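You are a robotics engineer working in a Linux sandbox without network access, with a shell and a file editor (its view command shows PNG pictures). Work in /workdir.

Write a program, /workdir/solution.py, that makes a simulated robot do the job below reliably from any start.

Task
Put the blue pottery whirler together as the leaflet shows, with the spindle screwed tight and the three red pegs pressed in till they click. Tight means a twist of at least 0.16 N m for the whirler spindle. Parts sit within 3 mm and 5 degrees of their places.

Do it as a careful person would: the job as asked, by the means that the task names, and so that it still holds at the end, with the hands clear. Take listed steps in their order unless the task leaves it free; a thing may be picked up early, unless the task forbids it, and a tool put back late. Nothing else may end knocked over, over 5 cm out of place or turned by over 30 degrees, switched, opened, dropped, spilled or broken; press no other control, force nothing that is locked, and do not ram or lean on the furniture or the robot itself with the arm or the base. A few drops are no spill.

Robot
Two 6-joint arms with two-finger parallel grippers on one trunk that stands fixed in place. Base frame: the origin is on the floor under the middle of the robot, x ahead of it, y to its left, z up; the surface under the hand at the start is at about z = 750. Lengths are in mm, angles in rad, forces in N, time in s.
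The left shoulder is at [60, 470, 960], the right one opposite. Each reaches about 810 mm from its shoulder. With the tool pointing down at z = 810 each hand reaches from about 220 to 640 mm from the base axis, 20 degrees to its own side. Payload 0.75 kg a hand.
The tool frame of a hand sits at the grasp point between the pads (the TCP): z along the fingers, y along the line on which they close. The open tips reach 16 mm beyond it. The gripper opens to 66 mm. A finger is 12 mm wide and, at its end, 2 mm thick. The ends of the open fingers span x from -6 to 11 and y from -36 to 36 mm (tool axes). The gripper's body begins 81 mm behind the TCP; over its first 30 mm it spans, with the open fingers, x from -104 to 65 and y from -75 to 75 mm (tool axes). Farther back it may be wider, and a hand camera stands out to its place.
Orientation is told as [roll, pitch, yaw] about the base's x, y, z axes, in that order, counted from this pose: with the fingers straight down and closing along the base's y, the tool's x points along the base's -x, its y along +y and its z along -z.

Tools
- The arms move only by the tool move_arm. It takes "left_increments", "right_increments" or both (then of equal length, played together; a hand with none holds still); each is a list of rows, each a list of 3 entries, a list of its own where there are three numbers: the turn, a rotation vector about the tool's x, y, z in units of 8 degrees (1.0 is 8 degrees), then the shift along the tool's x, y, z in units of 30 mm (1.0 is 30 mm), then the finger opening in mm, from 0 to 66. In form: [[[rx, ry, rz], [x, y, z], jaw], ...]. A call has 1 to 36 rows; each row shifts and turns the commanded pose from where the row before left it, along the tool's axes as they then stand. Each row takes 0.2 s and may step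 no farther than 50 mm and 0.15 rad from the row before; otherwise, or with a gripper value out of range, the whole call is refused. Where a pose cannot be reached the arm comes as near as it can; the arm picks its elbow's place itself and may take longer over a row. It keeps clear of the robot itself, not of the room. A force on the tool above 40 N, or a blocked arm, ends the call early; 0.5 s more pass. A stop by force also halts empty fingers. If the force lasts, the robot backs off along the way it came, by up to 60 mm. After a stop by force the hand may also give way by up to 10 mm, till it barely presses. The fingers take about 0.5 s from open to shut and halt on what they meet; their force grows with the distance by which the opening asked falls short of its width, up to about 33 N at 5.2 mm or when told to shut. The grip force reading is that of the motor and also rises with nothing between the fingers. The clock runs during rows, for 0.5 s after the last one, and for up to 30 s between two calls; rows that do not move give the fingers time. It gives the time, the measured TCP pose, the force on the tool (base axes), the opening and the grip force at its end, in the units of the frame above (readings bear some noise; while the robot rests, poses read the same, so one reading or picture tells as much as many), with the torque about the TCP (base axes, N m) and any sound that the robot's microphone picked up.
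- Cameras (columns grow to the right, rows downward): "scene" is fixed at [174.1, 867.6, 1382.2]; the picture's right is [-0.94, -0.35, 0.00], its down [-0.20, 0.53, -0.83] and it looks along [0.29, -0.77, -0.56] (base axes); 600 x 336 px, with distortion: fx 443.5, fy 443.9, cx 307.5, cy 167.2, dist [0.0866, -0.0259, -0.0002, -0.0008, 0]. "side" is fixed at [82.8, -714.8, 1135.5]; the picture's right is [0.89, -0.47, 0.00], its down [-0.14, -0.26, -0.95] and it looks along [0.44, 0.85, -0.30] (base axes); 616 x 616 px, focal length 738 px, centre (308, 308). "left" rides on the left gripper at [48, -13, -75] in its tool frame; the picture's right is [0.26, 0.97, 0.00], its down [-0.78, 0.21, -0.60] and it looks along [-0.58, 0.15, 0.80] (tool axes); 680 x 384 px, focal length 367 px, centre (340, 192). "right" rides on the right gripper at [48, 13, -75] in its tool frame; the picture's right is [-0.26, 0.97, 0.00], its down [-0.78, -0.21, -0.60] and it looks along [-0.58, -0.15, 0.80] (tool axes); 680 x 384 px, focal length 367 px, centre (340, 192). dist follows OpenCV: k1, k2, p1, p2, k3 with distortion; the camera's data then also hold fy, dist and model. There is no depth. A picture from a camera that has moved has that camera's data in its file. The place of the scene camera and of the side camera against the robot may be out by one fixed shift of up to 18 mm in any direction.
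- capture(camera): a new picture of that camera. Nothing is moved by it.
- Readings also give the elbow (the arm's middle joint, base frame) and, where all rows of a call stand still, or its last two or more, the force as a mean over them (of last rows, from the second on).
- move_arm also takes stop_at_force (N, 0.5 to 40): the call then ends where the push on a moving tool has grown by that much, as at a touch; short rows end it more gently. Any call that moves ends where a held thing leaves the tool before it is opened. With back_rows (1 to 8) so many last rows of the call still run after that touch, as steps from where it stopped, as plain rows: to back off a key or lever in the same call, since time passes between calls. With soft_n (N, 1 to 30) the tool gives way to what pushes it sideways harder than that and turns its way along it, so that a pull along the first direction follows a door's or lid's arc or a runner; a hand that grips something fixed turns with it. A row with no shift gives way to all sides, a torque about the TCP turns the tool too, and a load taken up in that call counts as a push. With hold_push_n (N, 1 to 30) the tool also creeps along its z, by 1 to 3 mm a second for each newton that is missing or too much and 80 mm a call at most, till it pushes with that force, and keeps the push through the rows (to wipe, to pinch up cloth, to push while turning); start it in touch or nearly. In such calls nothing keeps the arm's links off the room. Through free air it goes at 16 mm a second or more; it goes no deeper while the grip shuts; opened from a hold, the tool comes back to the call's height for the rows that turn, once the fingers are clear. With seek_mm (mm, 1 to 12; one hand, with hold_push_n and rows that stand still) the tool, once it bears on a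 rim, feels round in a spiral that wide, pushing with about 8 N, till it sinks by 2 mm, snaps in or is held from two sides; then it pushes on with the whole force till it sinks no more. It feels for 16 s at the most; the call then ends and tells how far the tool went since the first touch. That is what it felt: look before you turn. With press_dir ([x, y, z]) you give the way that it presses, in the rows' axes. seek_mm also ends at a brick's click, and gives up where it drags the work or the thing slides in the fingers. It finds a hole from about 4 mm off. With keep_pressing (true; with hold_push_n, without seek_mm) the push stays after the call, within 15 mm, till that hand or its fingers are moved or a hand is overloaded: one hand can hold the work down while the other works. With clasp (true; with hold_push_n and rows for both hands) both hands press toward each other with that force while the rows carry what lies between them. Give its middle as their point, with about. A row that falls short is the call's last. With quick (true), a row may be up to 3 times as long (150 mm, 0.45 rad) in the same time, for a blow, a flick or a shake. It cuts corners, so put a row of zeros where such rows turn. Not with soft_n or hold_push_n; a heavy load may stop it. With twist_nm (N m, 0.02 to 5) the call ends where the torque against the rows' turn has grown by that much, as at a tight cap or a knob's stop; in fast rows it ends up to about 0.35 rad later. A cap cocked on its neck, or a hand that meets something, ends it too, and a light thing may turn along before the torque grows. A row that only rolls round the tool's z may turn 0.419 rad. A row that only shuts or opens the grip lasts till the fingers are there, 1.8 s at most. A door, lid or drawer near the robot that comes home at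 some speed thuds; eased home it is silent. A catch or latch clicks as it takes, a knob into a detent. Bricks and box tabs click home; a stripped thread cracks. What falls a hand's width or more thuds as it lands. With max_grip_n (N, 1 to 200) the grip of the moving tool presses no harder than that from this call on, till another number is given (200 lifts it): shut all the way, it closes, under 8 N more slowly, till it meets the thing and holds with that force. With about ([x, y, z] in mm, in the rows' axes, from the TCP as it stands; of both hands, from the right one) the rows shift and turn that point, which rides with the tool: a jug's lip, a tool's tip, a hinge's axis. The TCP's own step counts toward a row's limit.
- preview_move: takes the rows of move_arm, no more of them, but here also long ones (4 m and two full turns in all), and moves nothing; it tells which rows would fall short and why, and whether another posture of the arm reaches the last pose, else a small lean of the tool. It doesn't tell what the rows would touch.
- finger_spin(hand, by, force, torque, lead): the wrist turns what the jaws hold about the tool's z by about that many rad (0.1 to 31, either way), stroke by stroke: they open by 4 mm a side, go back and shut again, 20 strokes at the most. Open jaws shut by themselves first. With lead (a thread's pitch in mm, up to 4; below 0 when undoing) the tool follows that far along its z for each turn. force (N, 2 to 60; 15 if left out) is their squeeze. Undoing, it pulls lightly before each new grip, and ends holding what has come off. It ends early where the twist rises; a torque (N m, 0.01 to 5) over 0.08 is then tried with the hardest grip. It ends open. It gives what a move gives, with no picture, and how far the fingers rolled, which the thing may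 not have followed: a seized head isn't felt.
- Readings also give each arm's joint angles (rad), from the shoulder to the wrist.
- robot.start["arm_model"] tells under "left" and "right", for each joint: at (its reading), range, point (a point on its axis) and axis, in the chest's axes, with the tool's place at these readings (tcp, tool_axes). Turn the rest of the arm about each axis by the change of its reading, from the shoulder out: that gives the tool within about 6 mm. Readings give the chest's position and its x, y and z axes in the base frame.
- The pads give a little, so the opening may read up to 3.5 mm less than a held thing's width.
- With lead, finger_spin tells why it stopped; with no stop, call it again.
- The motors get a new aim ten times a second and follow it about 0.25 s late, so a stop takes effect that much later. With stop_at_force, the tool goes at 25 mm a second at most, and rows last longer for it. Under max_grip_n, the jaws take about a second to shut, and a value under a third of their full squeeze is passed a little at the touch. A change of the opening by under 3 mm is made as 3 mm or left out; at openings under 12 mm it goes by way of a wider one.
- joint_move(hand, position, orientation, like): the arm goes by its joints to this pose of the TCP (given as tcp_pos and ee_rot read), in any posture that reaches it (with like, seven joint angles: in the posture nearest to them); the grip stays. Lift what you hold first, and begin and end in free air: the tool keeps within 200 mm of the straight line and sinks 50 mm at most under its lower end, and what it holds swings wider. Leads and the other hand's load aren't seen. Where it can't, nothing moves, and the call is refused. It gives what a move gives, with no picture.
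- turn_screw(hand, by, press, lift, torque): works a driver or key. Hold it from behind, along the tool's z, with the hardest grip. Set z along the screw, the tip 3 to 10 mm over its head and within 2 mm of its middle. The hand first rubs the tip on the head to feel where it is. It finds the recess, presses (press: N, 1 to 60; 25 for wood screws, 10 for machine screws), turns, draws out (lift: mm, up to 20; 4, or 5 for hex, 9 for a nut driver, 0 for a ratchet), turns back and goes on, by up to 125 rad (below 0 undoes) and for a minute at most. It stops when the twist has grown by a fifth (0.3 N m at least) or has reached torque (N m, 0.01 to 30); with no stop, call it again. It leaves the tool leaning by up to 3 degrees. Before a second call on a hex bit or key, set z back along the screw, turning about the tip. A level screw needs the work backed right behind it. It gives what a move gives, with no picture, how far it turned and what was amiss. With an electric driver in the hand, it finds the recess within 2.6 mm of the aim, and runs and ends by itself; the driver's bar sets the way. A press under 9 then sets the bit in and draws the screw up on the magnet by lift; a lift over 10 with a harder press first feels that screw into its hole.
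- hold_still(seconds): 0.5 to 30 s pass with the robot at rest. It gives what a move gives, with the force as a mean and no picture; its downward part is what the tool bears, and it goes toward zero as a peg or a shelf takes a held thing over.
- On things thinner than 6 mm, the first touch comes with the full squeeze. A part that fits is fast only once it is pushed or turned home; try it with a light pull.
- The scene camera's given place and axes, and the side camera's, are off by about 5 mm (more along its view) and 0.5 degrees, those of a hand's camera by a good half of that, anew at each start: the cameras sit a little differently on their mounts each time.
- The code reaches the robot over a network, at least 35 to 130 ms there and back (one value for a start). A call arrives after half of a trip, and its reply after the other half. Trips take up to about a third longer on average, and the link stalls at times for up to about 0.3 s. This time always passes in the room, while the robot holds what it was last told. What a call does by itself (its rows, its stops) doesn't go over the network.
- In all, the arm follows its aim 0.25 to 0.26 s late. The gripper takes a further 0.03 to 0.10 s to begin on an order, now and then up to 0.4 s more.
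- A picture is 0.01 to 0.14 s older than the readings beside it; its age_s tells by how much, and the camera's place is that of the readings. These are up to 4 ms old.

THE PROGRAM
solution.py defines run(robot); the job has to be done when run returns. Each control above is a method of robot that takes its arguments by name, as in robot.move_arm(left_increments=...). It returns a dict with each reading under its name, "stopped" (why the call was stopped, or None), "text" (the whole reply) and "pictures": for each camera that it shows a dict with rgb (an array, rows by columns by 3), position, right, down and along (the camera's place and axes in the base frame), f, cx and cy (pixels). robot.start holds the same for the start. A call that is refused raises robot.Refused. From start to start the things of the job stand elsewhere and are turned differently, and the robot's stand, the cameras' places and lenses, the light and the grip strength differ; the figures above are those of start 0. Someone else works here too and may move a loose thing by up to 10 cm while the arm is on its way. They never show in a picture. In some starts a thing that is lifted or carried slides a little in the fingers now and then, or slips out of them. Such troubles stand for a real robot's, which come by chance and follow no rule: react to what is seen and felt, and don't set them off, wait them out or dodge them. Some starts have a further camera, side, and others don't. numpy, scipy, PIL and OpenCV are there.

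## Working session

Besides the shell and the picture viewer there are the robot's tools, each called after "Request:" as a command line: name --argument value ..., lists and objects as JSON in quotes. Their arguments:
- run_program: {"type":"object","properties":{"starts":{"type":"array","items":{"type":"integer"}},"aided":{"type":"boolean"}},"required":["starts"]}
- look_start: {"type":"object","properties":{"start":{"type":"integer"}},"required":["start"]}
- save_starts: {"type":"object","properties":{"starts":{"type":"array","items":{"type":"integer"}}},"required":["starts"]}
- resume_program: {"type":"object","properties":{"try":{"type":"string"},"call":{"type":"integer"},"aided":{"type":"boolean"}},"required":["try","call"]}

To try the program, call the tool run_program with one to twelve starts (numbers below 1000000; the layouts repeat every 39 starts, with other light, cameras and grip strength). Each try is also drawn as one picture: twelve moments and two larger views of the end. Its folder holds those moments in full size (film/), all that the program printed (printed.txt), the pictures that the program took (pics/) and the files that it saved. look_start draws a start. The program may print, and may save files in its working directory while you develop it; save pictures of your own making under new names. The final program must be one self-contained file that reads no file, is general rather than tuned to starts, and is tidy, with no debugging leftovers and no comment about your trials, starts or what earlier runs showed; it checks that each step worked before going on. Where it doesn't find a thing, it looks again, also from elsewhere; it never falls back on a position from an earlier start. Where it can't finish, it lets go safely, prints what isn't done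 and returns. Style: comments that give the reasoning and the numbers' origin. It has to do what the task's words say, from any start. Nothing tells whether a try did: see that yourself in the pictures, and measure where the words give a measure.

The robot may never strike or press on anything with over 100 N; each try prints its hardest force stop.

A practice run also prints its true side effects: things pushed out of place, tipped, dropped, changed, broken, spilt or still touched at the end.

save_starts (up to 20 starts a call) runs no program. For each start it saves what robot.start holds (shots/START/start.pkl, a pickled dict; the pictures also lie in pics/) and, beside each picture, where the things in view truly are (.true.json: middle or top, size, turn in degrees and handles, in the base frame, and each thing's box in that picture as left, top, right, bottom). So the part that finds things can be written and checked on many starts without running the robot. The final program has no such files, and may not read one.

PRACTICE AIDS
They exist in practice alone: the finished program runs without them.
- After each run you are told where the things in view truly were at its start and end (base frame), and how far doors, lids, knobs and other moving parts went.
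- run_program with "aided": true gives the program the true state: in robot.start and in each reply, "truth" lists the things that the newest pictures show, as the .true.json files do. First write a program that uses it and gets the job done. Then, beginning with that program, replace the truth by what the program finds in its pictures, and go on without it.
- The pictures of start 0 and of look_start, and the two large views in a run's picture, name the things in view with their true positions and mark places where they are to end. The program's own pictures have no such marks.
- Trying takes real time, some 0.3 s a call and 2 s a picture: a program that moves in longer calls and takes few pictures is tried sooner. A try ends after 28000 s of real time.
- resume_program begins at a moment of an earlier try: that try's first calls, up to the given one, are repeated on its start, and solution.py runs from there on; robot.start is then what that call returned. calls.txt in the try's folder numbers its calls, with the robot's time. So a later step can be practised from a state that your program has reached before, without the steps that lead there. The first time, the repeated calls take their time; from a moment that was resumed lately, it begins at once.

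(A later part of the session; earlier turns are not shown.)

View /workdir/runs/067_start425/film.png

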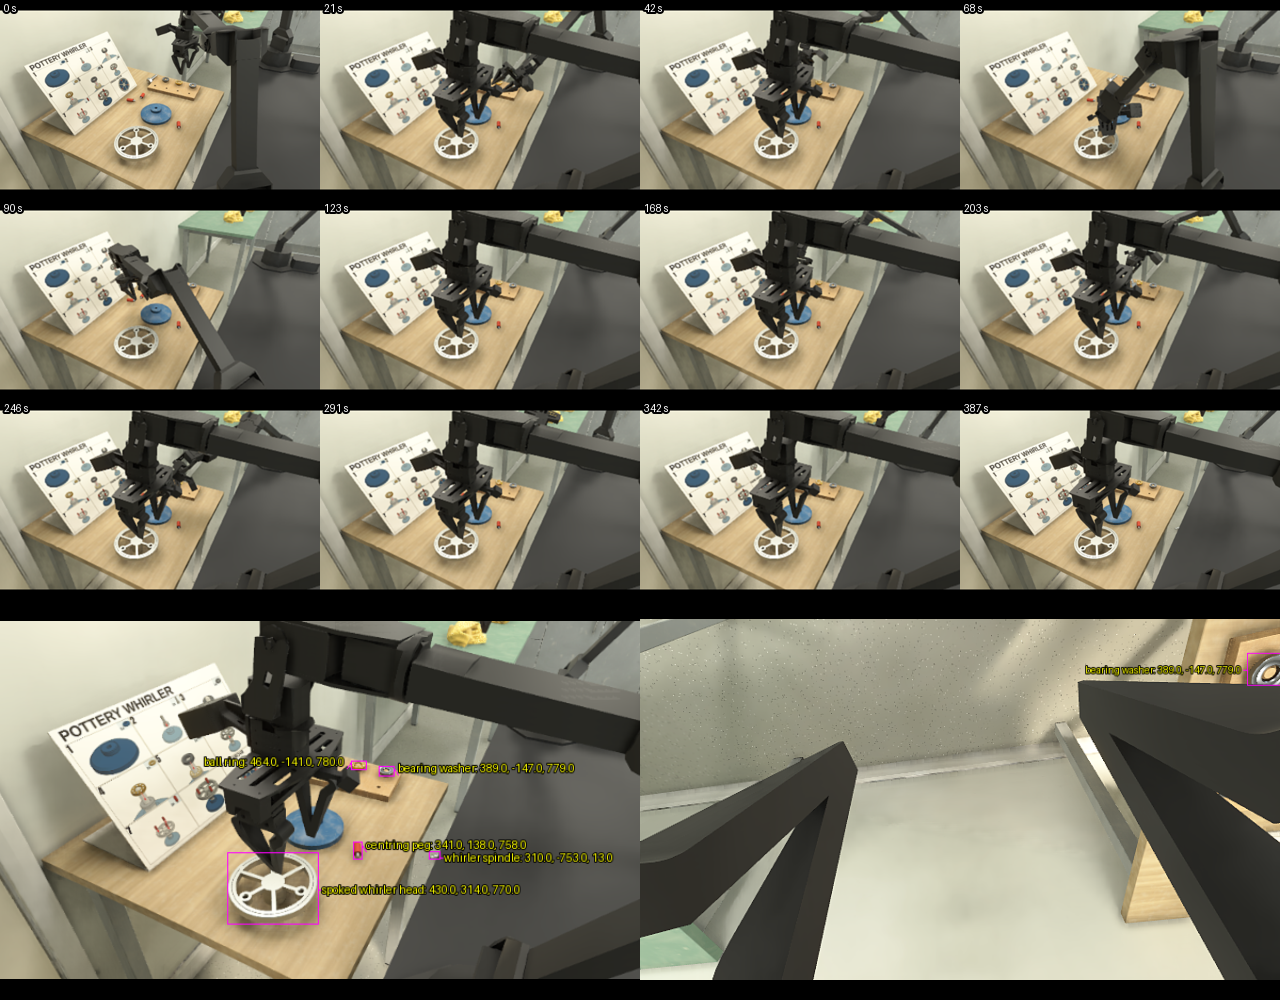

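```bash
cd /workdir && cp -r src src_v10 && cat runs/067_start425/calls.txt | cut -c1-200 | sed -n 1,235p | awk 'NR>60' | head -180; ls runs/067_start425/pics | wc -l
```

```text
61 185.9 s capture
62 187.2 s move_arm
63 188.0 s move_arm
64 188.8 s move_arm
65 189.6 s move_arm
66 190.3 s move_arm
67 191.1 s move_arm
68 192.0 s move_arm
69 194.4 s move_arm
70 195.4 s move_arm
71 196.3 s move_arm
72 197.4 s move_arm
73 199.4 s move_arm
74 202.9 s move_arm
75 203.0 s capture
76 211.4 s move_arm
77 219.2 s move_arm
78 220.3 s move_arm
79 221.1 s move_arm
80 221.9 s move_arm
81 222.0 s capture
82 224.7 s move_arm
83 224.8 s capture
84 233.0 s move_arm
85 240.8 s move_arm
86 243.2 s move_arm
87 243.9 s move_arm
88 244.0 s capture
89 245.2 s move_arm
90 246.0 s move_arm
91 246.8 s move_arm
92 247.6 s move_arm
93 248.3 s move_arm
94 249.5 s move_arm
95 250.7 s move_arm
96 252.8 s move_arm
97 256.2 s move_arm
98 256.3 s capture
99 257.7 s move_arm
100 258.7 s move_arm
101 260.1 s move_arm
102 261.0 s move_arm
103 262.4 s move_arm
104 263.3 s move_arm
105 264.7 s move_arm
106 265.7 s move_arm
107 267.1 s move_arm
108 268.0 s move_arm
109 269.4 s move_arm
110 270.4 s move_arm
111 271.8 s move_arm
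112 272.7 s move_arm
113 274.1 s move_arm
114 275.1 s move_arm
115 276.4 s move_arm
116 277.4 s move_arm
117 278.8 s move_arm
118 279.7 s move_arm
119 281.1 s move_arm
120 282.1 s move_arm
121 283.5 s move_arm
122 291.3 s move_arm
123 297.3 s move_arm
124 298.1 s move_arm
125 299.1 s move_arm
126 300.5 s move_arm
127 301.3 s move_arm
128 302.4 s move_arm
129 303.4 s move_arm
130 304.1 s move_arm
131 304.9 s move_arm
132 305.7 s move_arm
133 306.5 s move_arm
134 307.3 s move_arm
135 308.1 s move_arm
136 308.8 s move_arm
137 309.7 s move_arm
138 310.5 s move_arm
139 311.3 s move_arm
140 312.1 s move_arm
141 312.9 s move_arm
142 313.7 s move_arm
143 314.5 s move_arm
144 315.3 s move_arm
145 316.1 s move_arm
146 316.9 s move_arm
147 317.6 s move_arm
148 318.4 s move_arm
149 319.2 s move_arm
150 320.0 s move_arm
151 320.9 s move_arm
152 321.7 s move_arm
153 322.4 s move_arm
154 323.2 s move_arm
155 324.0 s move_arm
156 324.8 s move_arm
157 325.6 s move_arm
158 326.4 s move_arm
159 327.2 s move_arm
160 328.0 s move_arm
161 328.8 s move_arm
162 329.6 s move_arm
163 330.4 s move_arm
164 331.2 s move_arm
165 331.9 s move_arm
166 332.7 s move_arm
167 333.5 s move_arm
168 334.3 s move_arm
169 335.1 s move_arm
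170 335.9 s move_arm
171 336.7 s move_arm
172 337.7 s move_arm
173 338.5 s move_arm
174 339.3 s move_arm
175 340.1 s move_arm
176 341.0 s move_arm
177 341.8 s move_arm
178 342.6 s move_arm
179 343.4 s move_arm
180 344.2 s move_arm
181 345.0 s move_arm
182 345.7 s move_arm
183 346.5 s move_arm
184 347.3 s move_arm
185 348.3 s move_arm
186 349.1 s move_arm
187 350.1 s move_arm
188 350.9 s move_arm
189 351.7 s move_arm
190 352.5 s move_arm
191 353.3 s move_arm
192 354.1 s move_arm
193 354.9 s move_arm
194 355.6 s move_arm
195 356.4 s move_arm
196 357.2 s move_arm
197 358.0 s move_arm
198 359.0 s move_arm
199 359.8 s move_arm
200 360.7 s move_arm
201 361.6 s move_arm
202 362.4 s move_arm
203 363.2 s move_arm
204 364.0 s move_arm
205 365.0 s move_arm
206 365.8 s move_arm
207 366.7 s move_arm
208 367.5 s move_arm
209 368.3 s move_arm
210 369.1 s move_arm
211 370.0 s move_arm
212 370.8 s move_arm
213 371.7 s move_arm
214 372.5 s move_arm
215 373.4 s move_arm
216 374.3 s move_arm
217 375.1 s move_arm
218 375.8 s move_arm
219 376.6 s move_arm
220 377.4 s move_arm
221 378.2 s move_arm
222 378.9 s move_arm
223 379.7 s move_arm
224 380.5 s move_arm
225 382.1 s move_arm
226 383.3 s move_arm
227 384.7 s move_arm
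228 387.1 s move_arm
64
```

```bash
cd /workdir && cat src/p9_*.py
```

```text
# -------------------------------------------------------------------- the job

# Heights over the table in the finished whirler: each part rests on the one below.
SPINDLE_SEAT = FOOT_TOP - HEX_BOTTOM
SPINDLE_START = SPINDLE_SEAT + 7  # Where the thread begins to take.
SHAFT_TOP = SPINDLE_SEAT + SPINDLE_TOP
HEAD_SEAT = SPINDLE_SEAT + HEX_TOP + 2 * THICKNESS[WASHER] + THICKNESS[BALL_RING]


class Job(Hands):
    """The steps of the leaflet."""

    def __init__(self, robot):
        super().__init__(robot)
        self.stack = []  # The parts that are on the foot.
        self.head = None  # The head, once it is among them.
        self.astray = []  # Parts that have to be found again.
        self.undone = ['spindle screwed tight', 'first washer', 'ball ring', 'second washer', 'head',
                       'first peg', 'second peg', 'third peg']

    def seat(self, height):
        return shift(spot(self.foot.pose) + height * Z)

    def look_at_whirler(self, arm, near=None):
        """Look at the whirler past whatever the hand holds, from a posture near this one if one is given."""
        for attempt in range(4):
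            mark = self.head or self.foot
            if near is None or attempt % 2:
                q = self.stands(arm, mark.middle + 25 * Z, (170, 260), 60, 25, 3000)
            else:
                q = near + self.chance.normal(size=(3000, 6)) * 75 / LEVERS
                q = q[arm.leeway(q) > 0.02]
            optics, cameras = self.optics, arm.camera(q)
            pixels = optics.pixels(carry(inv(cameras), carry(mark.pose, mark.shape.skin[::2])))
            shown = optics.look_up(optics.between_fingers(arm, arm.width if arm.load else OPEN, arm.load), pixels).mean(1)
            sight = spot(cameras) - mark.middle
            costs = (-4 * shown + norm(sight, axis=1) / 150 + np.abs(unit(sight)[:, 2] - 0.75) * 2
                     + np.abs((q - (arm.q if near is None else near)) * LEVERS).max(1) / 250)
            if arm.load:  # No hand gets at what falls close behind the whirler, or off the table.
                held = spot(arm.tool(q))
                reach = apart(held, spot(arm.shoulder)) - apart(mark.middle, spot(arm.shoulder))
                costs += np.clip(reach / 70 + 0.3, 0, 1) + np.maximum(self.room.front + 110 - held[:, 0], 0) / 40
            for view in self.views[-2:]:  # What one picture has left in doubt, another from there would too.
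                costs += 0.8 * np.exp(-(norm(spot(cameras) - view.eye, axis=1) / 60) ** 2)
            if not self.go_to_best(arm, q, costs):
                raise Trouble('no place to see the whirler from')
            view = self.look(arm)
            if self.see_whirler(view):
                return view
            if attempt or not arm.load:  # A load may just have been in the way.
                self.find_whirler()
        raise Trouble('the whirler does not show clearly')

    def see_whirler(self, view):
        """Bring the places of the foot and all that is on it up to date, if the view shows it."""
        if self.head:
            fit = self.refit(self.head, view.past([]), 6, spread(60, 3) * DEG, doubt([10, 10, 1.5, 1, 1, 15]))
        else:
            level = Thing(FOOT, shift(np.r_[self.foot.middle[:2], TABLE]))
            fit = self.refit(level, view.past(self.stack), 6)
        TRACE('whirler', self.head or self.foot, fit)
        seen = fit.match > 0.5 and fit.tint > 0.45 and fit.match * fit.visible > 0.11
        if seen:
            self.move_whirler(fit.pose)
            # The head looks the same after a third of a turn, but for the pegs that are in.
            pegs = np.reshape([part.middle for part in self.stack if part.shape is PEG], (-1, 3))
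            poses = fit.pose @ turn(Z, around(3))
            red = view.look_up(view.colour('red'), view.project(carry(poses @ inv(fit.pose), pegs)), 0.3).sum(1)
            if red.max() > red[0] + 0.8:
                self.move_whirler(poses[red.argmax()])
        return seen

    def move_whirler(self, pose):
        """Note that the whirler's widest part has this pose."""
        mark = self.head or self.foot
        step = between(mark.pose, pose) * [1, 1, 1, 0, 0, mark is self.head]
        change = nudge(mark.pose, step) @ inv(mark.pose)
        for thing in [self.foot] + self.stack:
            onto_axis = shift(np.r_[(spot(pose) - spot(thing.pose))[:2], step[2]])
            thing.pose = (change if thing.shape in (HEAD, PEG) else onto_axis) @ thing.pose

    def find_whirler(self):
        mark, things = self.head or self.foot, self.room.things
        self.room.things = [thing for thing in things if thing not in [self.foot] + self.stack]
        try:
            tall = max(carry(thing.pose, thing.shape.skin)[:, 2].max() for thing in [self.foot] + self.stack) - TABLE
            self.move_whirler(self.look_for(mark.shape, [HEAD_SEAT if self.head else 0], mark.middle, tall)[0])
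        finally:
            self.room.things = things if self.foot in things else things + [self.foot]

    def fetch(self, thing, places):
        """Take a part in a grip that suits one of places, laying it down first if need be; gives the arm."""
        for _ in range(4):
            arm, hold, spin, rest = plan(self.arms, thing, places, self.besides(thing), self.besides(thing))
            if rest is None:
                # The hand looks at the whirler from about where it will work, while it has nothing to drop.
                costs, spins = best_spins(arm, 72, places, [hold.tool], [hold.jaw], self.besides(thing))
                tools = places @ spins[:, 0] @ hold.tool
                self.look_at_whirler(arm, arm.solve(shift(60 * Z) @ tools[costs.argmin()]))
            self.take(arm, thing, hold, spin)
            if rest is None:
                return arm
            self.lay_down(arm, rest[None])
        raise Trouble(f'no good grip on the {thing.shape.name}')

    def insert(self, arm, places, entry, point):
        """Start the load into or onto the whirler, which its point meets entry above one of places.

        Gives that place, and how far the load has gone in.
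        """
        for attempt in range(4):
            view = self.look_at_whirler(arm, arm.q) if attempt else self.look(arm)
            self.check_grip(arm)
            self.see_load(arm, view)
            place = self.best_put(arm, places())
            arm.shunned.append(place @ inv(arm.load.pose))
            self.travel(arm, arm.solve(shift((entry + 22) * Z) @ place @ inv(arm.load.pose)))
            self.hover(arm, shift((entry + 10) * Z) @ place, point, 2.0)
            # One picture of both from here leaves out what the calibration has missed.
            view = self.look(arm)
            self.check_grip(arm)
            if self.see_load(arm, view) and arm.load.shape is SPINDLE:
                continue  # It has slid, and against the foot its mirroring sides show too faintly to say how.
            mark = self.head or self.foot
            group = Group([mark] + [thing for thing in [self.foot] + self.stack if thing is not mark])
            fit = Fit(group, mark.pose, [view.past([])], doubt([1, 1, 0.7, 0.2, 0.2, 2 if self.head else 0.01]), 1.5)
            TRACE('group', between(mark.pose, fit.pose) * [1, 1, 1, 57, 57, 57], fit.match, fit.visible)
            if fit.match > 0.4:
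                place = fit.pose @ inv(mark.pose) @ place
            elif fit.match < 0.25 < fit.visible:
                continue  # The whirler has been moved since the last look.
            place = aligned(shift(spot(place)), arm.pose @ arm.load.pose)
            self.hover(arm, shift((entry + 4) * Z) @ place, point, 1.0)
            off = self.feel_in(arm, shift(entry * Z) @ place, point)
            TRACE('inserted', entry, off)
            if -off[2] > {SPINDLE: 1, PEG: 1.5}.get(arm.load.shape, 2.5) and norm(off[:2]) < ASTRAY:
                arm.shunned.pop()
                # Sight and touch are about equally good, so the place is taken half way between them.
                return shift(off * [0.5, 0.5, 0]) @ place, -off[2]
            self.line(arm, shift(25 * Z) @ arm.pose, 12)
        raise Trouble(f'the {arm.load.shape.name} does not go into its place')

    def height_on_shaft(self, part, height, view):
        """How far over its seat at this height a view shows a ring or the head on the shaft, or None."""
        if part.shape is HEAD:
            turns = turn(Z, HEAD.headings)
        else:  # A ring may hang askew.
            turns = turn(np.r_[[0 * Z], circle(10 * DEG, 0, 6), circle(21 * DEG, 0, 10)])
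        rises = grid([0], [0], np.arange(-1, SHAFT_TOP - height + 2))
        fits = [Fit(part.shape, guess, [view], doubt([1.5, 1.5, 2, 4, 4, 10]), 2)
                for _, guess in best_poses([view], part.shape, self.seat(height) @ turns, rises, 1, 2)]
        fit = max(fits, key=lambda fit: fit.match)
        TRACE('on shaft', height, fit)
        rise = spot(fit.pose)[2] - spot(self.seat(height))[2]
        if fit.match < 0.5 or fit.tint < 0.45 or rise < -3.5:
            return None
        part.pose = fit.pose
        return rise

    def comb_down(self, part, height):
        """Push a ring or the head that hangs on the shaft down to its seat, with a finger on each side."""
        arm, top = self.left, height + part.shape.high[2]
        arm.jaw = 23
        # If it hangs askew, one finger has to meet its high side.
        across = np.arctan2(part.pose[1, 2], part.pose[0, 2]) + np.array([-0.5, 0.5]) * np.pi
        tools = self.seat(top + FINGERTIP) @ turn(Z, across) @ FINGERS_DOWN @ shift(-PAD_X * X)
        goal = tools[np.abs(arm.solve(tools)[:, 5]).argmin()]
        rise = max(SHAFT_TOP, part.middle[2] - TABLE + part.shape.high[2]) - top + 10
        self.travel(arm, arm.solve(shift((rise + 25) * Z) @ goal))
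        arm.settle(shift(rise * Z) @ goal, within=1.2)
        for left in np.arange(rise, -6, -6):
            self.line(arm, shift(left * Z) @ goal, 10, free=False)
        self.line(arm, shift((rise + 25) * Z) @ goal)

    def seated(self, part, height):
        """Look whether a ring or the head is on the shaft, and if so see that it is all the way down."""
        for attempt in range(4):
            others = self.besides(part)
            self.room.things = others + [Thing(part.shape, self.seat(SHAFT_TOP))]
            try:
                distances = (220, 280) if part.shape is HEAD else (150, 210)
                q = self.stands(self.left, spot(self.seat(height + 20)), distances, 55, 25, 3000)
                if not self.go_to_best(self.left, q, np.abs((q - self.left.q) * LEVERS).max(1)):
                    raise Trouble('no place to see the whirler from')
            finally:
                self.room.things = others
            rise = self.height_on_shaft(part, height, self.look(self.left))
            if rise is not None and rise < 2.5:
                return True
            if rise is not None:
                self.room.things.append(part)
                self.comb_down(part, height)
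            elif attempt:
                return False
        raise Lost(f'the {part.shape.name} is jammed on the shaft')

    def head_places(self):
        """The head is put on with no boss right behind the shaft, where the left hand reaches worst."""
        x, y, _ = spot(self.left.shoulder) - self.foot.middle
        return self.seat(HEAD_SEAT) @ turn(Z, np.arctan2(y, x) + np.array([0, 15, 30]) * DEG)

    def slip_on(self, part, height):
        """Slide a ring or the head down the shaft to this height."""
        def places():
            return self.head_places() if part.shape is HEAD else self.seat(height)[None]

        if part not in self.stack:
            self.bring_within(585)  # Here the hand may lean, so it reaches a little farther than for the spindle.
            arm = self.fetch(part, places())
            entry = SHAFT_TOP - height
            place, depth = self.insert(arm, places, entry, 0 * Z)
            # A ring that has swung in the pads would only be wedged tighter by more pushing.
            left = entry - depth if depth < 4.5 else self.lower(arm, place, entry - 9)
            if left < entry - 8:
                left = self.lower(arm, place, 2, 12)
            TRACE('left', left)
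            self.let_go(arm, shift(left * Z) @ place)
            rise = self.height_on_shaft(part, height, self.look(arm))
            if (left > 3 or rise is None or rise > 2.5) and not self.seated(part, height):
                raise Missing(part)
            self.note_on_whirler(part, height)

    def note_on_whirler(self, part, height):
        part.pose = aligned(self.seat(height), part.pose)
        self.room.things = self.besides(part) + [part]
        self.stack.append(part)
        if part.shape is HEAD:
            self.head = part

    def loose_pins(self):
        return [part for part in self.room.of(PEG) + self.room.of(SPINDLE) if part not in self.stack]

    def stretch(self):
        return apart(self.foot.middle, spot(self.left.shoulder))

    def mount_place(self, stretch):
        """A place for the foot, about this far from the left shoulder, to which it can be pulled."""
        here, shoulder = spot(self.foot.pose), spot(self.left.shoulder)
        places = here + grid(spread(200, 8), spread(200, 8), [0])
        places = places[(places[:, 0] > self.room.front + 60) & (np.abs(apart(places, shoulder) - stretch) < 15)]
        ways = np.linspace(here, places, 12)[2:]
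        # Small parts can be taken out of the way; the others must be passed by.
        large = Room([thing for thing in self.room.things if thing.shape in (BOARD, HEAD)])
        small = Room(self.loose_pins() + self.room.of(LEAFLET))
        tight = [np.maximum(need - room.distance(ways + height * Z, table=False), 0).max(0)
                 for room, height, need in ((large, 12, 85), (large, 33, 85), (small, 8, 85))]
        return places[(apart(places, here) + 20 * tight[0] + 20 * tight[1] + 0.5 * tight[2]).argmin()]

    def relay(self, part, places, later):
        """Move a part, if need be, to where it can be fetched for one of places when these things stand round it."""
        for _ in range(3):
            arm, hold, spin, rest = plan(self.arms, part, places, self.besides(part), later)
            if rest is None:
                return
            self.take(arm, part, hold, spin)
            self.lay_down(arm, rest[None])

    def clear_way(self, place):
        """Move the spindle and the pegs out of the foot's way to place."""
        feet = [Thing(FOOT, pose) for pose in shift(np.linspace(spot(self.foot.pose), place, 5)[1:])]
        for part in self.loose_pins():
            if Room(feet).distance(carry(part.pose, part.shape.skin), table=False).min() < 8:
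                places = place + (BOSSES + (HEAD_SEAT - PEG_SHOULDER) * Z if part.shape is PEG else [SPINDLE_START * Z])
                self.relay(part, shift(places), [thing for thing in self.besides(part) if thing is not self.foot] + feet)
< truncated lines 265-302 >
...arer if it stands farther than this from the left shoulder."""
        for _ in range(4):
            if self.stretch() < reach:
                return
            place = self.mount_place(reach - 31)
            self.clear_way(place)
            self.drag_foot(place)
        raise Trouble('the foot does not come within reach')

    def stand_spindle(self, spindle):
        """Set the spindle's thread into the foot's hole, where it stands by itself."""
        def places():
            return self.seat(SPINDLE_START)[None]

        arm = self.fetch(spindle, places())
        self.let_go(arm, self.insert(arm, places, FOOT_TOP - SPINDLE_TIP - SPINDLE_START, SPINDLE_TIP * Z)[0])
        self.stack.append(spindle)

    def height_in_foot(self, spindle, view):
        """Fit the spindle's height and the turn of its hexagon; gives how far it is from home, or None."""
        poses = self.seat(SPINDLE_SEAT) @ turn(Z, around(60)[:10])
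        guess = best_poses([view], SPINDLE, poses, grid(spread(3, 1), spread(3, 1), np.arange(-1, 9.5)), 1, 1)[0][1]
        fit = Fit(SPINDLE, guess, [view], doubt([0.5, 0.5, 3, 2, 2, 10]), 1.5)
        TRACE('spindle', fit)
        if fit.match < 0.5:
            return None
        left = spot(fit.pose)[2] - spot(self.seat(SPINDLE_SEAT))[2]
        spindle.pose = aligned(shift(spot(fit.pose) + max(-left, 0) * Z), fit.pose)
        return left

    def find_in_foot(self, spindle):
        """Look from up to three sides for the spindle in the foot; gives how far it is from home, or None."""
        for _ in range(3):
            left = self.height_in_foot(spindle, self.look_at_whirler(self.left))
            if left is not None:
                return left
        return None

    def after_stroke(self, spindle):
        left = self.height_in_foot(spindle, self.look(self.left))
        if left is None:
            raise Trouble('the spindle is not where the hand has turned it')
        return left

    def over_spindle(self, spindle, tips, spins, roll):
        """The left hand's pose on the spindle's axis with its fingertips at this height on it, nearest to a roll."""
        tools = spindle.pose @ shift((tips + FINGERTIP) * Z) @ turn(Z, spins) @ FINGERS_DOWN
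        return tools[np.abs(self.left.solve(tools)[:, 5] - roll).argmin()]

    def run_down(self, spindle):
        """Start the thread by the shaft, in strokes of the wrist.

        It has 7 to go at 1.5 a turn, so a stroke of 5.4 rad makes 1.3. The shaft would
        roll out of the pads as the thread comes home, so this ends well before that.
        """
        arm = self.left
        arm.jaw = OPEN
        self.travel(arm, arm.solve(self.over_spindle(spindle, HEX_TOP + 6, around(72), 2.7) @ LAST_LOOK))
        arm.jaw = 34
        self.line(arm, self.over_spindle(spindle, HEX_TOP + 18, around(72), 2.7))
        for _ in range(4):
            arm.settle(self.over_spindle(spindle, HEX_TOP + 7, around(720), 2.7), within=1.0)
            arm.grip(0)
            free = arm.roll(-2.7, 0.2, twist_nm=0.12)
            TRACE('stroke', arm.width, arm.twist, arm.force, free)
            arm.grip(44)
            if not free:
                break
            arm.roll(2.7, 0.4)
            if self.after_stroke(spindle) < 2.7:
                break
        self.line(arm, shift(55 * Z) @ arm.pose)

    def twist_home(self):
        """Turn the gripped hexagon on for one stroke; tells whether it has become tight.

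        The twist reading holds about 0.13 N m of the wrist's own friction and as
        much noise. So 0.42 in the mean of three is well over the 0.16 asked for, and
        not much more can be had: the foot turns along on the table.
        """
        arm, twists, stopped = self.left, [], False
        # The stroke takes several calls, and each minds only how the twist grows during it.
        for goal in np.linspace(arm.aim[5], -2.0, 4)[1:]:
            stopped = stopped or not arm.roll(goal, 0.06, twist_nm=0.15) or arm.twist > 0.24
        while stopped and len(twists) < 16 and not (len(twists) > 2 and np.mean(twists[-3:]) > 0.42):
            arm.roll(arm.aim[5] - 0.02 * (arm.twist < 0.5), 0.03)
            twists.append(arm.twist)
            TRACE('tighten', arm.q[5], (arm.aim[5] - arm.q[5]) * 1000, arm.twist)
        arm.roll(arm.q[5], 0.05)
        return stopped and np.mean(twists[-3:]) > 0.34

    def tighten(self, spindle):
        """Turn the spindle home by its hexagon, on which the pads cannot slip; a stroke makes 1 mm."""
        arm = self.left
        for _ in range(12):
            goal = self.over_spindle(spindle, HEX_BOTTOM + 4, around(6) + 30 * DEG, 2.2)
            arm.jaw = OPEN
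            self.travel(arm, arm.solve(shift(60 * Z) @ goal))
            arm.jaw = 48
            self.line(arm, shift(20 * Z) @ goal)
            arm.settle(goal, within=1.2)
            arm.grip(0, 4)
            TRACE('hex', arm.width)
            tight = self.twist_home()
            arm.grip(48)
            self.line(arm, shift(30 * Z) @ arm.pose)
            arm.jaw = OPEN
            self.line(arm, shift(25 * Z) @ arm.pose)
            left = self.after_stroke(spindle)
            TRACE('home', tight, left)
            if tight and left < 3:
                return
        raise Trouble('the spindle does not get tight')

    def mount_spindle(self, spindle):
        self.bring_within(556)  # So far the arm reaches with its wrist 400 over the table, upright over the spindle.
        if spindle not in self.stack:
            self.stand_spindle(spindle)
        left = self.find_in_foot(spindle)
        if left is None:
            raise Missing(spindle)
        if left > 4.5:
            self.run_down(spindle)
        self.tighten(spindle)

    def free_bosses(self):
        places = self.head.pose @ shift(BOSSES - PEG_SHOULDER * Z)
        pegs = [part for part in self.stack if part.shape is PEG]
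        return places[[all(apart(spot(place), peg.middle) > 20 for peg in pegs) for place in places]]

    def press(self, arm, home):
        """Push the held peg down toward home, harder and harder, and let it go; tells whether it has clicked."""
        goal, tip = home @ inv(arm.load.pose), carry(arm.load.pose, PEG_TIP * Z[None])[0]
        for force in range(6, 31, 3):  # The task's range for push fits.
            height = spot(arm.pose)[2] - spot(goal)[2]
            if arm.clicked or height < -6:  # So deep, the fingers must be sliding.
                break
            if force > 10 and height > 7:  # 9 N take a peg down to its catch.
                raise Trouble('the peg stands beside its hole')
            self.line(arm, shift((height - 1.5) * Z) @ goal, 4, free=False, bend=arm.bend(-force * Z, tip))
            TRACE('press', force, between(goal, arm.pose) * [1, 1, 1, 57, 57, 57], arm.force, arm.width, arm.clicked)
        self.line(arm, shift((spot(arm.pose) - spot(goal)) * Z) @ goal, 4, free=False)
        if not arm.clicked:
            self.see_load(arm, self.look(arm))
            off = between(home, arm.pose @ arm.load.pose)
            if off[2] < -4.5 or norm(off[3:5]) > 10 * DEG:
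                raise Trouble('the peg is not in its hole')
        self.let_go(arm, home)
        return arm.clicked

    def height_in_boss(self, peg, places, view):
        """How far over its home a view shows a peg in one of these bosses, or None."""
        fits = [Fit(PEG, best_poses([view], PEG, place[None], grid([0], [0], np.arange(-1, 13)), 1, 1)[0][1],
                    [view], doubt([1, 1, 2, 2, 2, 1]), 1.5) for place in places]
        fit, place = max(zip(fits, places), key=lambda pair: pair[0].match * pair[0].tint)
        TRACE('in boss', between(place, fit.pose)[:3], fit)
        if fit.match < 0.4 or fit.tint < 0.6:
            return None
        peg.pose = shift((spot(fit.pose) - spot(place)) * Z) @ place
        return spot(peg.pose)[2] - spot(place)[2]

    def press_in(self, peg):
        """Set a peg into a free boss, if it is not yet in one, and press it till it has clicked and sits home."""
        arm, clicked = self.left, False
        if peg not in self.stack:
            arm = self.fetch(peg, self.free_bosses())
            home, _ = self.insert(arm, self.free_bosses, PEG_SHOULDER - PEG_TIP, PEG_TIP * Z)
            clicked = self.press(arm, home)
            self.stack.append(peg)
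        for presses in range(4):
            view = self.look_at_whirler(arm)
            homes = self.head.pose @ shift(BOSSES - PEG_SHOULDER * Z)
            rise = self.height_in_boss(peg, homes[[apart(spot(homes), peg.middle).argmin()]], view)
            if rise is None:
                raise Missing(peg)
            # A peg that has not clicked stands 3 high. If the click went unheard, it is home after a second push.
            if (clicked and rise < 2.5) or (presses and rise < 1.5):
                return
            # It was pushed askew. Standing free in its hole, it is upright for a new grip.
            arm, hold, spin, _ = plan(self.arms, peg, peg.pose[None], self.besides(peg), self.besides(peg))
            self.grasp(arm, peg, hold, spin)
            self.stack.remove(peg)
            clicked |= self.press(arm, shift(-rise * Z) @ arm.pose @ arm.load.pose)
            self.stack.append(peg)
        raise Trouble('the peg does not click')

    def find_again(self, part):
        """Find a part that was moved or has fallen."""
        if part is self.foot:
            return self.find_whirler()
        self.room.things = self.besides(part)
        if part in self.stack:
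            self.stack.remove(part)
        # What was last over the whirler may have dropped into its place.
        height, off_axis = self.next_height(), apart(part.middle, self.foot.middle)
        if part.shape in (WASHER, BALL_RING, HEAD) and off_axis < 25 and self.seated(part, height):
            return self.note_on_whirler(part, height)
        if part.shape is PEG and self.head and off_axis < 90:
            view = self.look_at_whirler(self.left)
            if self.height_in_boss(part, self.free_bosses(), view) is not None:
                self.room.things.append(part)
                return self.stack.append(part)
        if part.shape is SPINDLE and off_axis < 25:
            part.pose = self.seat(SPINDLE_START)
            self.room.things.append(part)
            if self.find_in_foot(part) is not None:
                return self.stack.append(part)
            self.room.things.remove(part)
        pose, views = self.look_for(part.shape, RING_LEVELS if part.shape in THICKNESS else [0], part.middle, fallen=True)
        board, = self.room.of(BOARD)
        rings = [ring for ring in self.room.things + [part] if on_post(ring) and board.distance(ring.middle[None]) < 12]
        part.pose = pose
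        self.room.things.append(part)
        if on_post(part) and apart(carry(board.pose, POSTS), part.middle).min() > 8:
            # A ring that sits at a post's height, but not on a known post, has been moved with its board.
            moved = self.find_board(part, views)
            if moved is not None:
                for ring in rings:
                    ring.pose = pose if ring is part else moved @ inv(board.pose) @ ring.pose
                board.pose = moved

    def next_height(self):
        return SPINDLE_SEAT + HEX_TOP + sum(THICKNESS.get(part.shape, 0) for part in self.stack)

    def make_room(self, part):
        """Take the loose head away from a part that no grip can get at, or else pull the foot away from it."""
        for head in self.room.of(HEAD) if not self.head else []:
            if part is not head and apart(part.middle, head.middle) < 200:  # So far it can bar a leaning hand.
                self.empty(self.fetch(head, self.head_places()))
            elif apart(part.middle, self.foot.middle) < 200:
                self.bring_within(max(self.stretch() - 40, 430))

    def recover(self, trouble):
        """Get back to empty hands, with the place of every part known."""
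        if isinstance(trouble, Missing) and trouble.thing not in self.astray:
            self.astray.append(trouble.thing)
        for arm in self.arms:
            self.astray += filter(None, [self.back_off(arm)])
        for arm in self.arms:
            self.empty(arm)
        if isinstance(trouble, Hemmed):
            self.make_room(trouble.thing)
        while self.astray:
            self.find_again(self.astray[0])
            del self.astray[0]

    def attempt(self, step, *arguments):
        """Do a step; after trouble, put things right and do it again."""
        last = None
        for _ in range(12):
            try:
                if last:
                    self.recover(last)
                return step(*arguments)
            except (Trouble, self.robot.Refused, ValueError) as trouble:  # A fit to nothing is a ValueError.
                print(f'Trouble: {trouble}')
                TRACE('trouble', trouble, where())
                last = trouble
        raise Lost('the trouble does not end')

    def finish(self, step, *arguments):
        """Do the next step of the leaflet."""
        self.attempt(step, *arguments)
        print(f'Done: {self.undone.pop(0)}')
        TRACE('step', self)

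    def assemble(self):
        self.attempt(self.calibrate)
        self.attempt(self.survey)
        TRACE('things', *self.room.things)
        TRACE('step', self)
        room = self.room
        (spindle,), (ring,), (head,), washers = room.of(SPINDLE), room.of(BALL_RING), room.of(HEAD), room.of(WASHER)
        self.finish(self.mount_spindle, spindle)
        for part in (washers[0], ring, washers[1]):
            self.finish(self.slip_on, part, self.next_height())
        self.attempt(self.ready_pegs)
        self.finish(self.slip_on, head, HEAD_SEAT)
        # The right hand reaches only the bosses on its own side, so its pegs go first.
        for peg in sorted(room.of(PEG), key=lambda peg: peg.middle[1]):
            self.finish(self.press_in, peg)

    def withdraw(self):
        """End with both hands empty and clear of everything."""
        def release(arm):
            if arm.load:  # There was no place to lay it, so it is set on whatever lies below.
                self.lower(arm, shift(np.r_[arm.pose[:2, 3], TABLE] - spot(arm.pose)) @ arm.pose @ arm.load.pose, 0, 7)
                self.let_go(arm, arm.pose @ arm.load.pose)

        for arm in self.arms:
            for step in (self.back_off, self.empty, release, lambda arm: self.travel(arm, PARKED)):
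                try:
                    step(arm)
                except (Trouble, self.robot.Refused, ValueError) as trouble:
                    print(f'Trouble: {trouble}')


def run(robot):
    job = Job(robot)
    try:
        job.assemble()
    except Exception as reason:  # Whatever has gone wrong, the hands still have to let go safely.
        print(f'Giving up: {reason}. Not done: {", ".join(job.undone)}.')
        TRACE('crash', repr(reason), where())
    job.withdraw()
```

```bash
cd /workdir && cat src/p8_*.py
```

```text
# ------------------------------------------------------ taking and laying down

ASTRAY = 5.5  # A load that is this far beside where it was aimed has slid off, not in.


class Hands(Eyes):
    """Takes parts up, lowers them onto things and lets them go."""

    def line(self, arm, goal, pace=20.0, **options):
        """Move the tool straight to a pose."""
        start = arm.pose
        step = between(start, goal)
        shares = np.linspace(0, 1, 2 + int(norm(step[:3]) / 28))[1:]
        arm.go(arm.solve(nudge(start, np.outer(shares, step))), pace, **options)

    def besides(self, thing):
        return [other for other in self.room.things if other is not thing]

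    @staticmethod
    def refit(thing, view, reach=8.0, turns=(0.0,), prior=None):
        """Fit a standing or lying part to a new view, near where it was."""
        poses = nudge(thing.pose, np.outer(turns, np.eye(6)[5]))
        offsets = grid(spread(reach, 1.3), spread(reach, 1.3), [0])
        guess = best_poses([view], thing.shape, poses, offsets, 1.2, 1)[0][1]
        return Fit(thing.shape, guess, [view], resting(thing.shape) if prior is None else prior, 2)

    def grasp(self, arm, thing, hold, spin):
        """Look at a part from close by and grip it."""
        arm.jaw = OPEN
        arm.shunned.append(thing.pose @ spin @ hold.entry)  # Till it has worked.
        self.travel(arm, arm.solve(thing.pose @ spin @ hold.entry @ LAST_LOOK))
        turns = spread(12, 6) * DEG if thing.shape in (PEG, SPINDLE, HEAD) else [0.0]
        # Other pegs would lend a peg their colour, and the foot is partly hidden by what is on it.
        view = self.look(arm).past([other for other in self.besides(thing) if other.shape is PEG or thing.shape is FOOT])
        fit = self.refit(thing, view, turns=turns)
        TRACE('before', thing, fit)
        if thing.shape is PEG and self.refit(Thing(PEG, fit.pose @ END_FOR_END), view, 2).worth > fit.worth:
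            raise Missing(thing, 'seems to lie the other way round')
        if fit.match < 0.5 or fit.tint < 0.45:
            raise Missing(thing)
        thing.pose = fit.pose if thing.shape is HEAD else aligned(fit.pose, thing.pose)
        goal = thing.pose @ spin @ hold.entry
        arm.jaw = hold.jaw
        self.line(arm, goal @ shift(-18 * Z))
        arm.settle(goal @ shift(-14 * Z), hold.pad, 1.3)
        self.line(arm, goal @ shift(-1 * Z), 8, free=False)
        miss = arm.settle(goal, hold.pad, 1.3, tries=4, free=False)
        TRACE('at', miss[:3], arm.force)
        if norm(miss[:3]) > 4.5:
            raise Trouble(f'the fingers are held up on their way to the {thing.shape.name}')
        arm.grip(0, 4)
        TRACE('gripped', arm.width, between(arm.pose, goal)[:3], arm.force)
        self.room.things.remove(thing)
        # Where the hand has missed its aim, the part lies off it the other way, except between the pads.
        off = spot(inv(arm.pose) @ goal) * [1, 0, 1]
        arm.load, arm.hold, arm.bare_sag = Thing(thing.shape, shift(off) @ inv(spin @ hold.tool)), hold, arm.sag
        arm.load.part, arm.clicked = thing, False
        if not self.holds(arm):
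            self.let_go(arm, thing.pose)
            raise Missing(thing, 'is not between the fingers')
        arm.shunned.pop()

    def take(self, arm, thing, hold, spin):
        self.grasp(arm, thing, hold, spin)
        self.line(arm, shift(55 * Z) @ arm.pose)
        TRACE('lifted', arm.width, arm.force, arm.sag * 1000)
        self.check_grip(arm)

    @staticmethod
    def holds(arm):
        # The pads give by up to 3.5, and a hexagon may turn from its corners onto its flats.
        return -7 < arm.width - arm.hold.thickness < 3.5

    def check_grip(self, arm):
        if not self.holds(arm):
            raise Trouble(f'the {arm.load.shape.name} has slipped')

    def see_load(self, arm, view):
        """Fit the held part to a view; tells whether it has moved. It can only slide or swing between the pads."""
        load, pad, views = arm.load, arm.hold.pad, [view]
        swings = view.tool @ shift(pad) @ turn(Y, spread(20, 4) * DEG) @ shift(-pad) @ load.pose
        rolls = turn(Z, spread(30, 10) * DEG if load.shape is SPINDLE else [0.0])
        offsets = grid(spread(9, 1), [0], spread(7.5, 1.5)) @ view.tool[:3, :3].T
        if load.shape is PEG:
            # Seen end on, a peg is easily mixed up with the bosses and pegs behind it, so its red edges count twice.
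            alone = view.past(self.room.of(PEG), load=False)
            views = [alone, alone.only('red')]
        pinched = doubt([3, 0.5, 3, 1, 6, 1], view.tool)
        guesses = best_poses(views, load.shape, (swings[:, None] @ rolls).reshape(-1, 4, 4), offsets, 0.8, 5)
        fits = [Fit(load.shape, guess, views, pinched, 1.5) for _, guess in guesses]
        # Mostly it sits as before, so a fit that asks for a change has to be the better by that much.
        before = view.tool @ load.pose
        fits.append(Fit(load.shape, before, views, doubt([0.02] * 6), 1.5))
        fit = max(fits, key=lambda fit: fit.worth - norm(between(before, fit.pose) / np.repeat([100, 2], 3)))
        TRACE('load', load, inv(view.tool) @ fit.pose, fit)
        if load.shape is PEG and Fit(PEG, fit.pose @ END_FOR_END, views, pinched, 2.5).worth > fit.worth + 0.05:
            load.pose = load.pose @ END_FOR_END
            raise Trouble('the peg is held the wrong way round')
        if fit.match < 0.45 or (load.shape is PEG and fit.tint < 0.75):
            raise Trouble(f'the {load.shape.name} does not lie in the fingers as it should')
        load.pose = view.load.pose = inv(view.tool) @ fit.pose
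        return norm(spot(fit.pose) - spot(before)) > 2.5 or fit.pose[:3, 2] @ before[:3, 2] < np.cos(4 * DEG)

    def best_put(self, arm, places):
        """The one of places that the load is best put at, spun as suits the hand."""
        count = 3 if arm.load.shape is HEAD else 72
        costs, spins = best_spins(arm, count, places, [inv(arm.load.pose)], [arm.hold.jaw], self.room.things)
        if np.isinf(costs.min(initial=np.inf)):
            raise Trouble(f'no way to put the {arm.load.shape.name} down')
        return places[costs.argmin()] @ spins[costs.argmin(), 0]

    @staticmethod
    def hover(arm, place, point, within):
        """Bring a point of the load to where place has it, or a little over or under."""
        arm.settle(place @ inv(arm.load.pose), carry(arm.load.pose, point[None])[0], within, height=0.35)
        TRACE('hover', between(place @ shift(point), arm.pose @ arm.load.pose @ shift(point))[:3])

    @staticmethod
    def feel_in(arm, place, point):
        """Lower a point of the load plumb into an opening that it meets at place; gives its offset from there.

        Where the rim holds it up, it feels round in a spiral with a push of a few newtons;
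        about 7 N would swing it in the pads. Under a push the arm slides outward more readily
        than inward, so it starts a millimetre toward its shoulder.
        """
        held, inward = carry(arm.load.pose, point[None]), unit((spot(arm.shoulder) - spot(place)) * [1, 1, 0])

        def offset():
            return (carry(arm.pose, held) - carry(place, point[None]))[0]

        here, plumb, stalls, probes = offset(), inward, 0, 0
        # The spindle comes to rest on its thread, only 2 deep.
        while here[2] > -4.5 and norm(here[:2]) < ASTRAY and stalls < {SPINDLE: 3, PEG: 7}.get(arm.load.shape, 12):
            probe = (0.9 + 0.17 * probes) * carry(turn(Z, 150 * DEG * (stalls - 1)), inward[None])[0] * bool(probes)
            across = (plumb + probe - here) * [1, 1, 0]
            push = (1.5 + 0.15 * stalls) * bool(stalls)
            arm.steer(held[0], across - (1.5 if stalls else 3) * Z, push * (unit(probe) - Z))
            before, here = here, offset()
            if here[2] > before[2] - 0.6:
                stalls, probes = stalls + 1, probes + (here[2] < 3)
            elif probes:
                plumb, probes = here if here[2] < -0.5 else plumb, 0
            TRACE('dip', here, probe[:2], arm.force, arm.width)
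        return here

    def lower(self, arm, place, low, step=4.0):
        """Step the load straight down till it is at low over its place or sinks no more; gives its height."""
        def height():
            return spot(arm.pose @ arm.load.pose)[2] - spot(place)[2]

        stalls = 0
        while height() > low and stalls < 3:
            before = height()
            # A stalled step is repeated a little longer, which pushes a few newtons harder.
            aim = max(before - step, low - 2) - 1.5 * stalls
            self.line(arm, shift(aim * Z) @ place @ inv(arm.load.pose), 10, free=False)
            stalls = stalls + 1 if height() > before - 0.7 else 0
            TRACE('lower', spot(arm.pose @ arm.load.pose) - spot(place), arm.force, arm.width, arm)
        return height()

    def let_go(self, arm, pose):
        """Open the fingers, note the part at pose, and back off along the tool."""
        thing, tool = arm.load.part, arm.pose
        arm.grip(arm.hold.jaw, 4)
        thing.pose, arm.load, arm.sag = pose, None, arm.bare_sag
        self.room.things.append(thing)
        TRACE('released', between(tool, arm.pose)[:3])
        self.line(arm, tool @ shift(-24 * Z), 12)
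        arm.jaw = OPEN
        self.line(arm, tool @ LAST_LOOK)

    def lay_down(self, arm, rests):
        """Lay the load on the table, in the handiest of these poses."""
        on_table = rests[spot(rests)[:, 2] < TABLE + BOARD_TOP]  # From the board a part may roll off.
        # Where the fingertips reach below the part, it has to fall the last bit.
        for choice, fall in ((on_table, 0), (rests, 0), (on_table, 7), (rests, 7)):
            try:
                rest = self.best_put(arm, shift(fall * Z) @ choice)
                break
            except Trouble:
                pass
        else:
            raise Trouble(f'no place to lay the {arm.load.shape.name} down')
        arm.shunned.append(rest @ inv(arm.load.pose))
        self.travel(arm, arm.solve(shift(50 * Z) @ rest @ inv(arm.load.pose)))
        self.line(arm, shift(14 * Z) @ rest @ inv(arm.load.pose))
        self.lower(arm, rest, 0.0, 7)
        arm.shunned.pop()
        off = spot(arm.pose @ arm.load.pose) - spot(rest)
        self.let_go(arm, shift(np.r_[off[:2], -fall]) @ rest)

    def empty(self, arm):
        """Lay down whatever the hand still holds; how that sits in the fingers is no longer sure."""
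        if arm.load:
            self.lay_down(arm, shift(2 * Z) @ free_places(self.arms, self.room.things, arm.load.shape))

    def back_off(self, arm):
        """After trouble, draw a hand back into the open; gives the part that has slipped out of it, if any."""
        arm.grip(arm.jaw, 2)
        gone = None
        if arm.load and (arm.width < 3 or arm.load.shape is FOOT):
            gone, held = arm.load.part, arm.pose @ arm.load.pose
            gone.pose = shift(spot(held) - spot(gone.pose)) @ gone.pose
            arm.load, arm.sag = None, arm.bare_sag
        if not arm.load and arm.jaw == 0:
            arm.grip(min(arm.width + 14, OPEN))
        for _ in range(2):
            if self.room.clearance(arm, arm.q[None], arm.width, arm.load)[0] < 14:
                # A load may be on the shaft or in a hole; empty fingers leave the way they came.
                goal = shift(40 * Z) @ arm.pose if arm.load else arm.pose @ shift(-35 * Z)
                if arm.leeway(arm.solve(goal)) > -0.1:
                    self.line(arm, goal, 12)
        return gone
```

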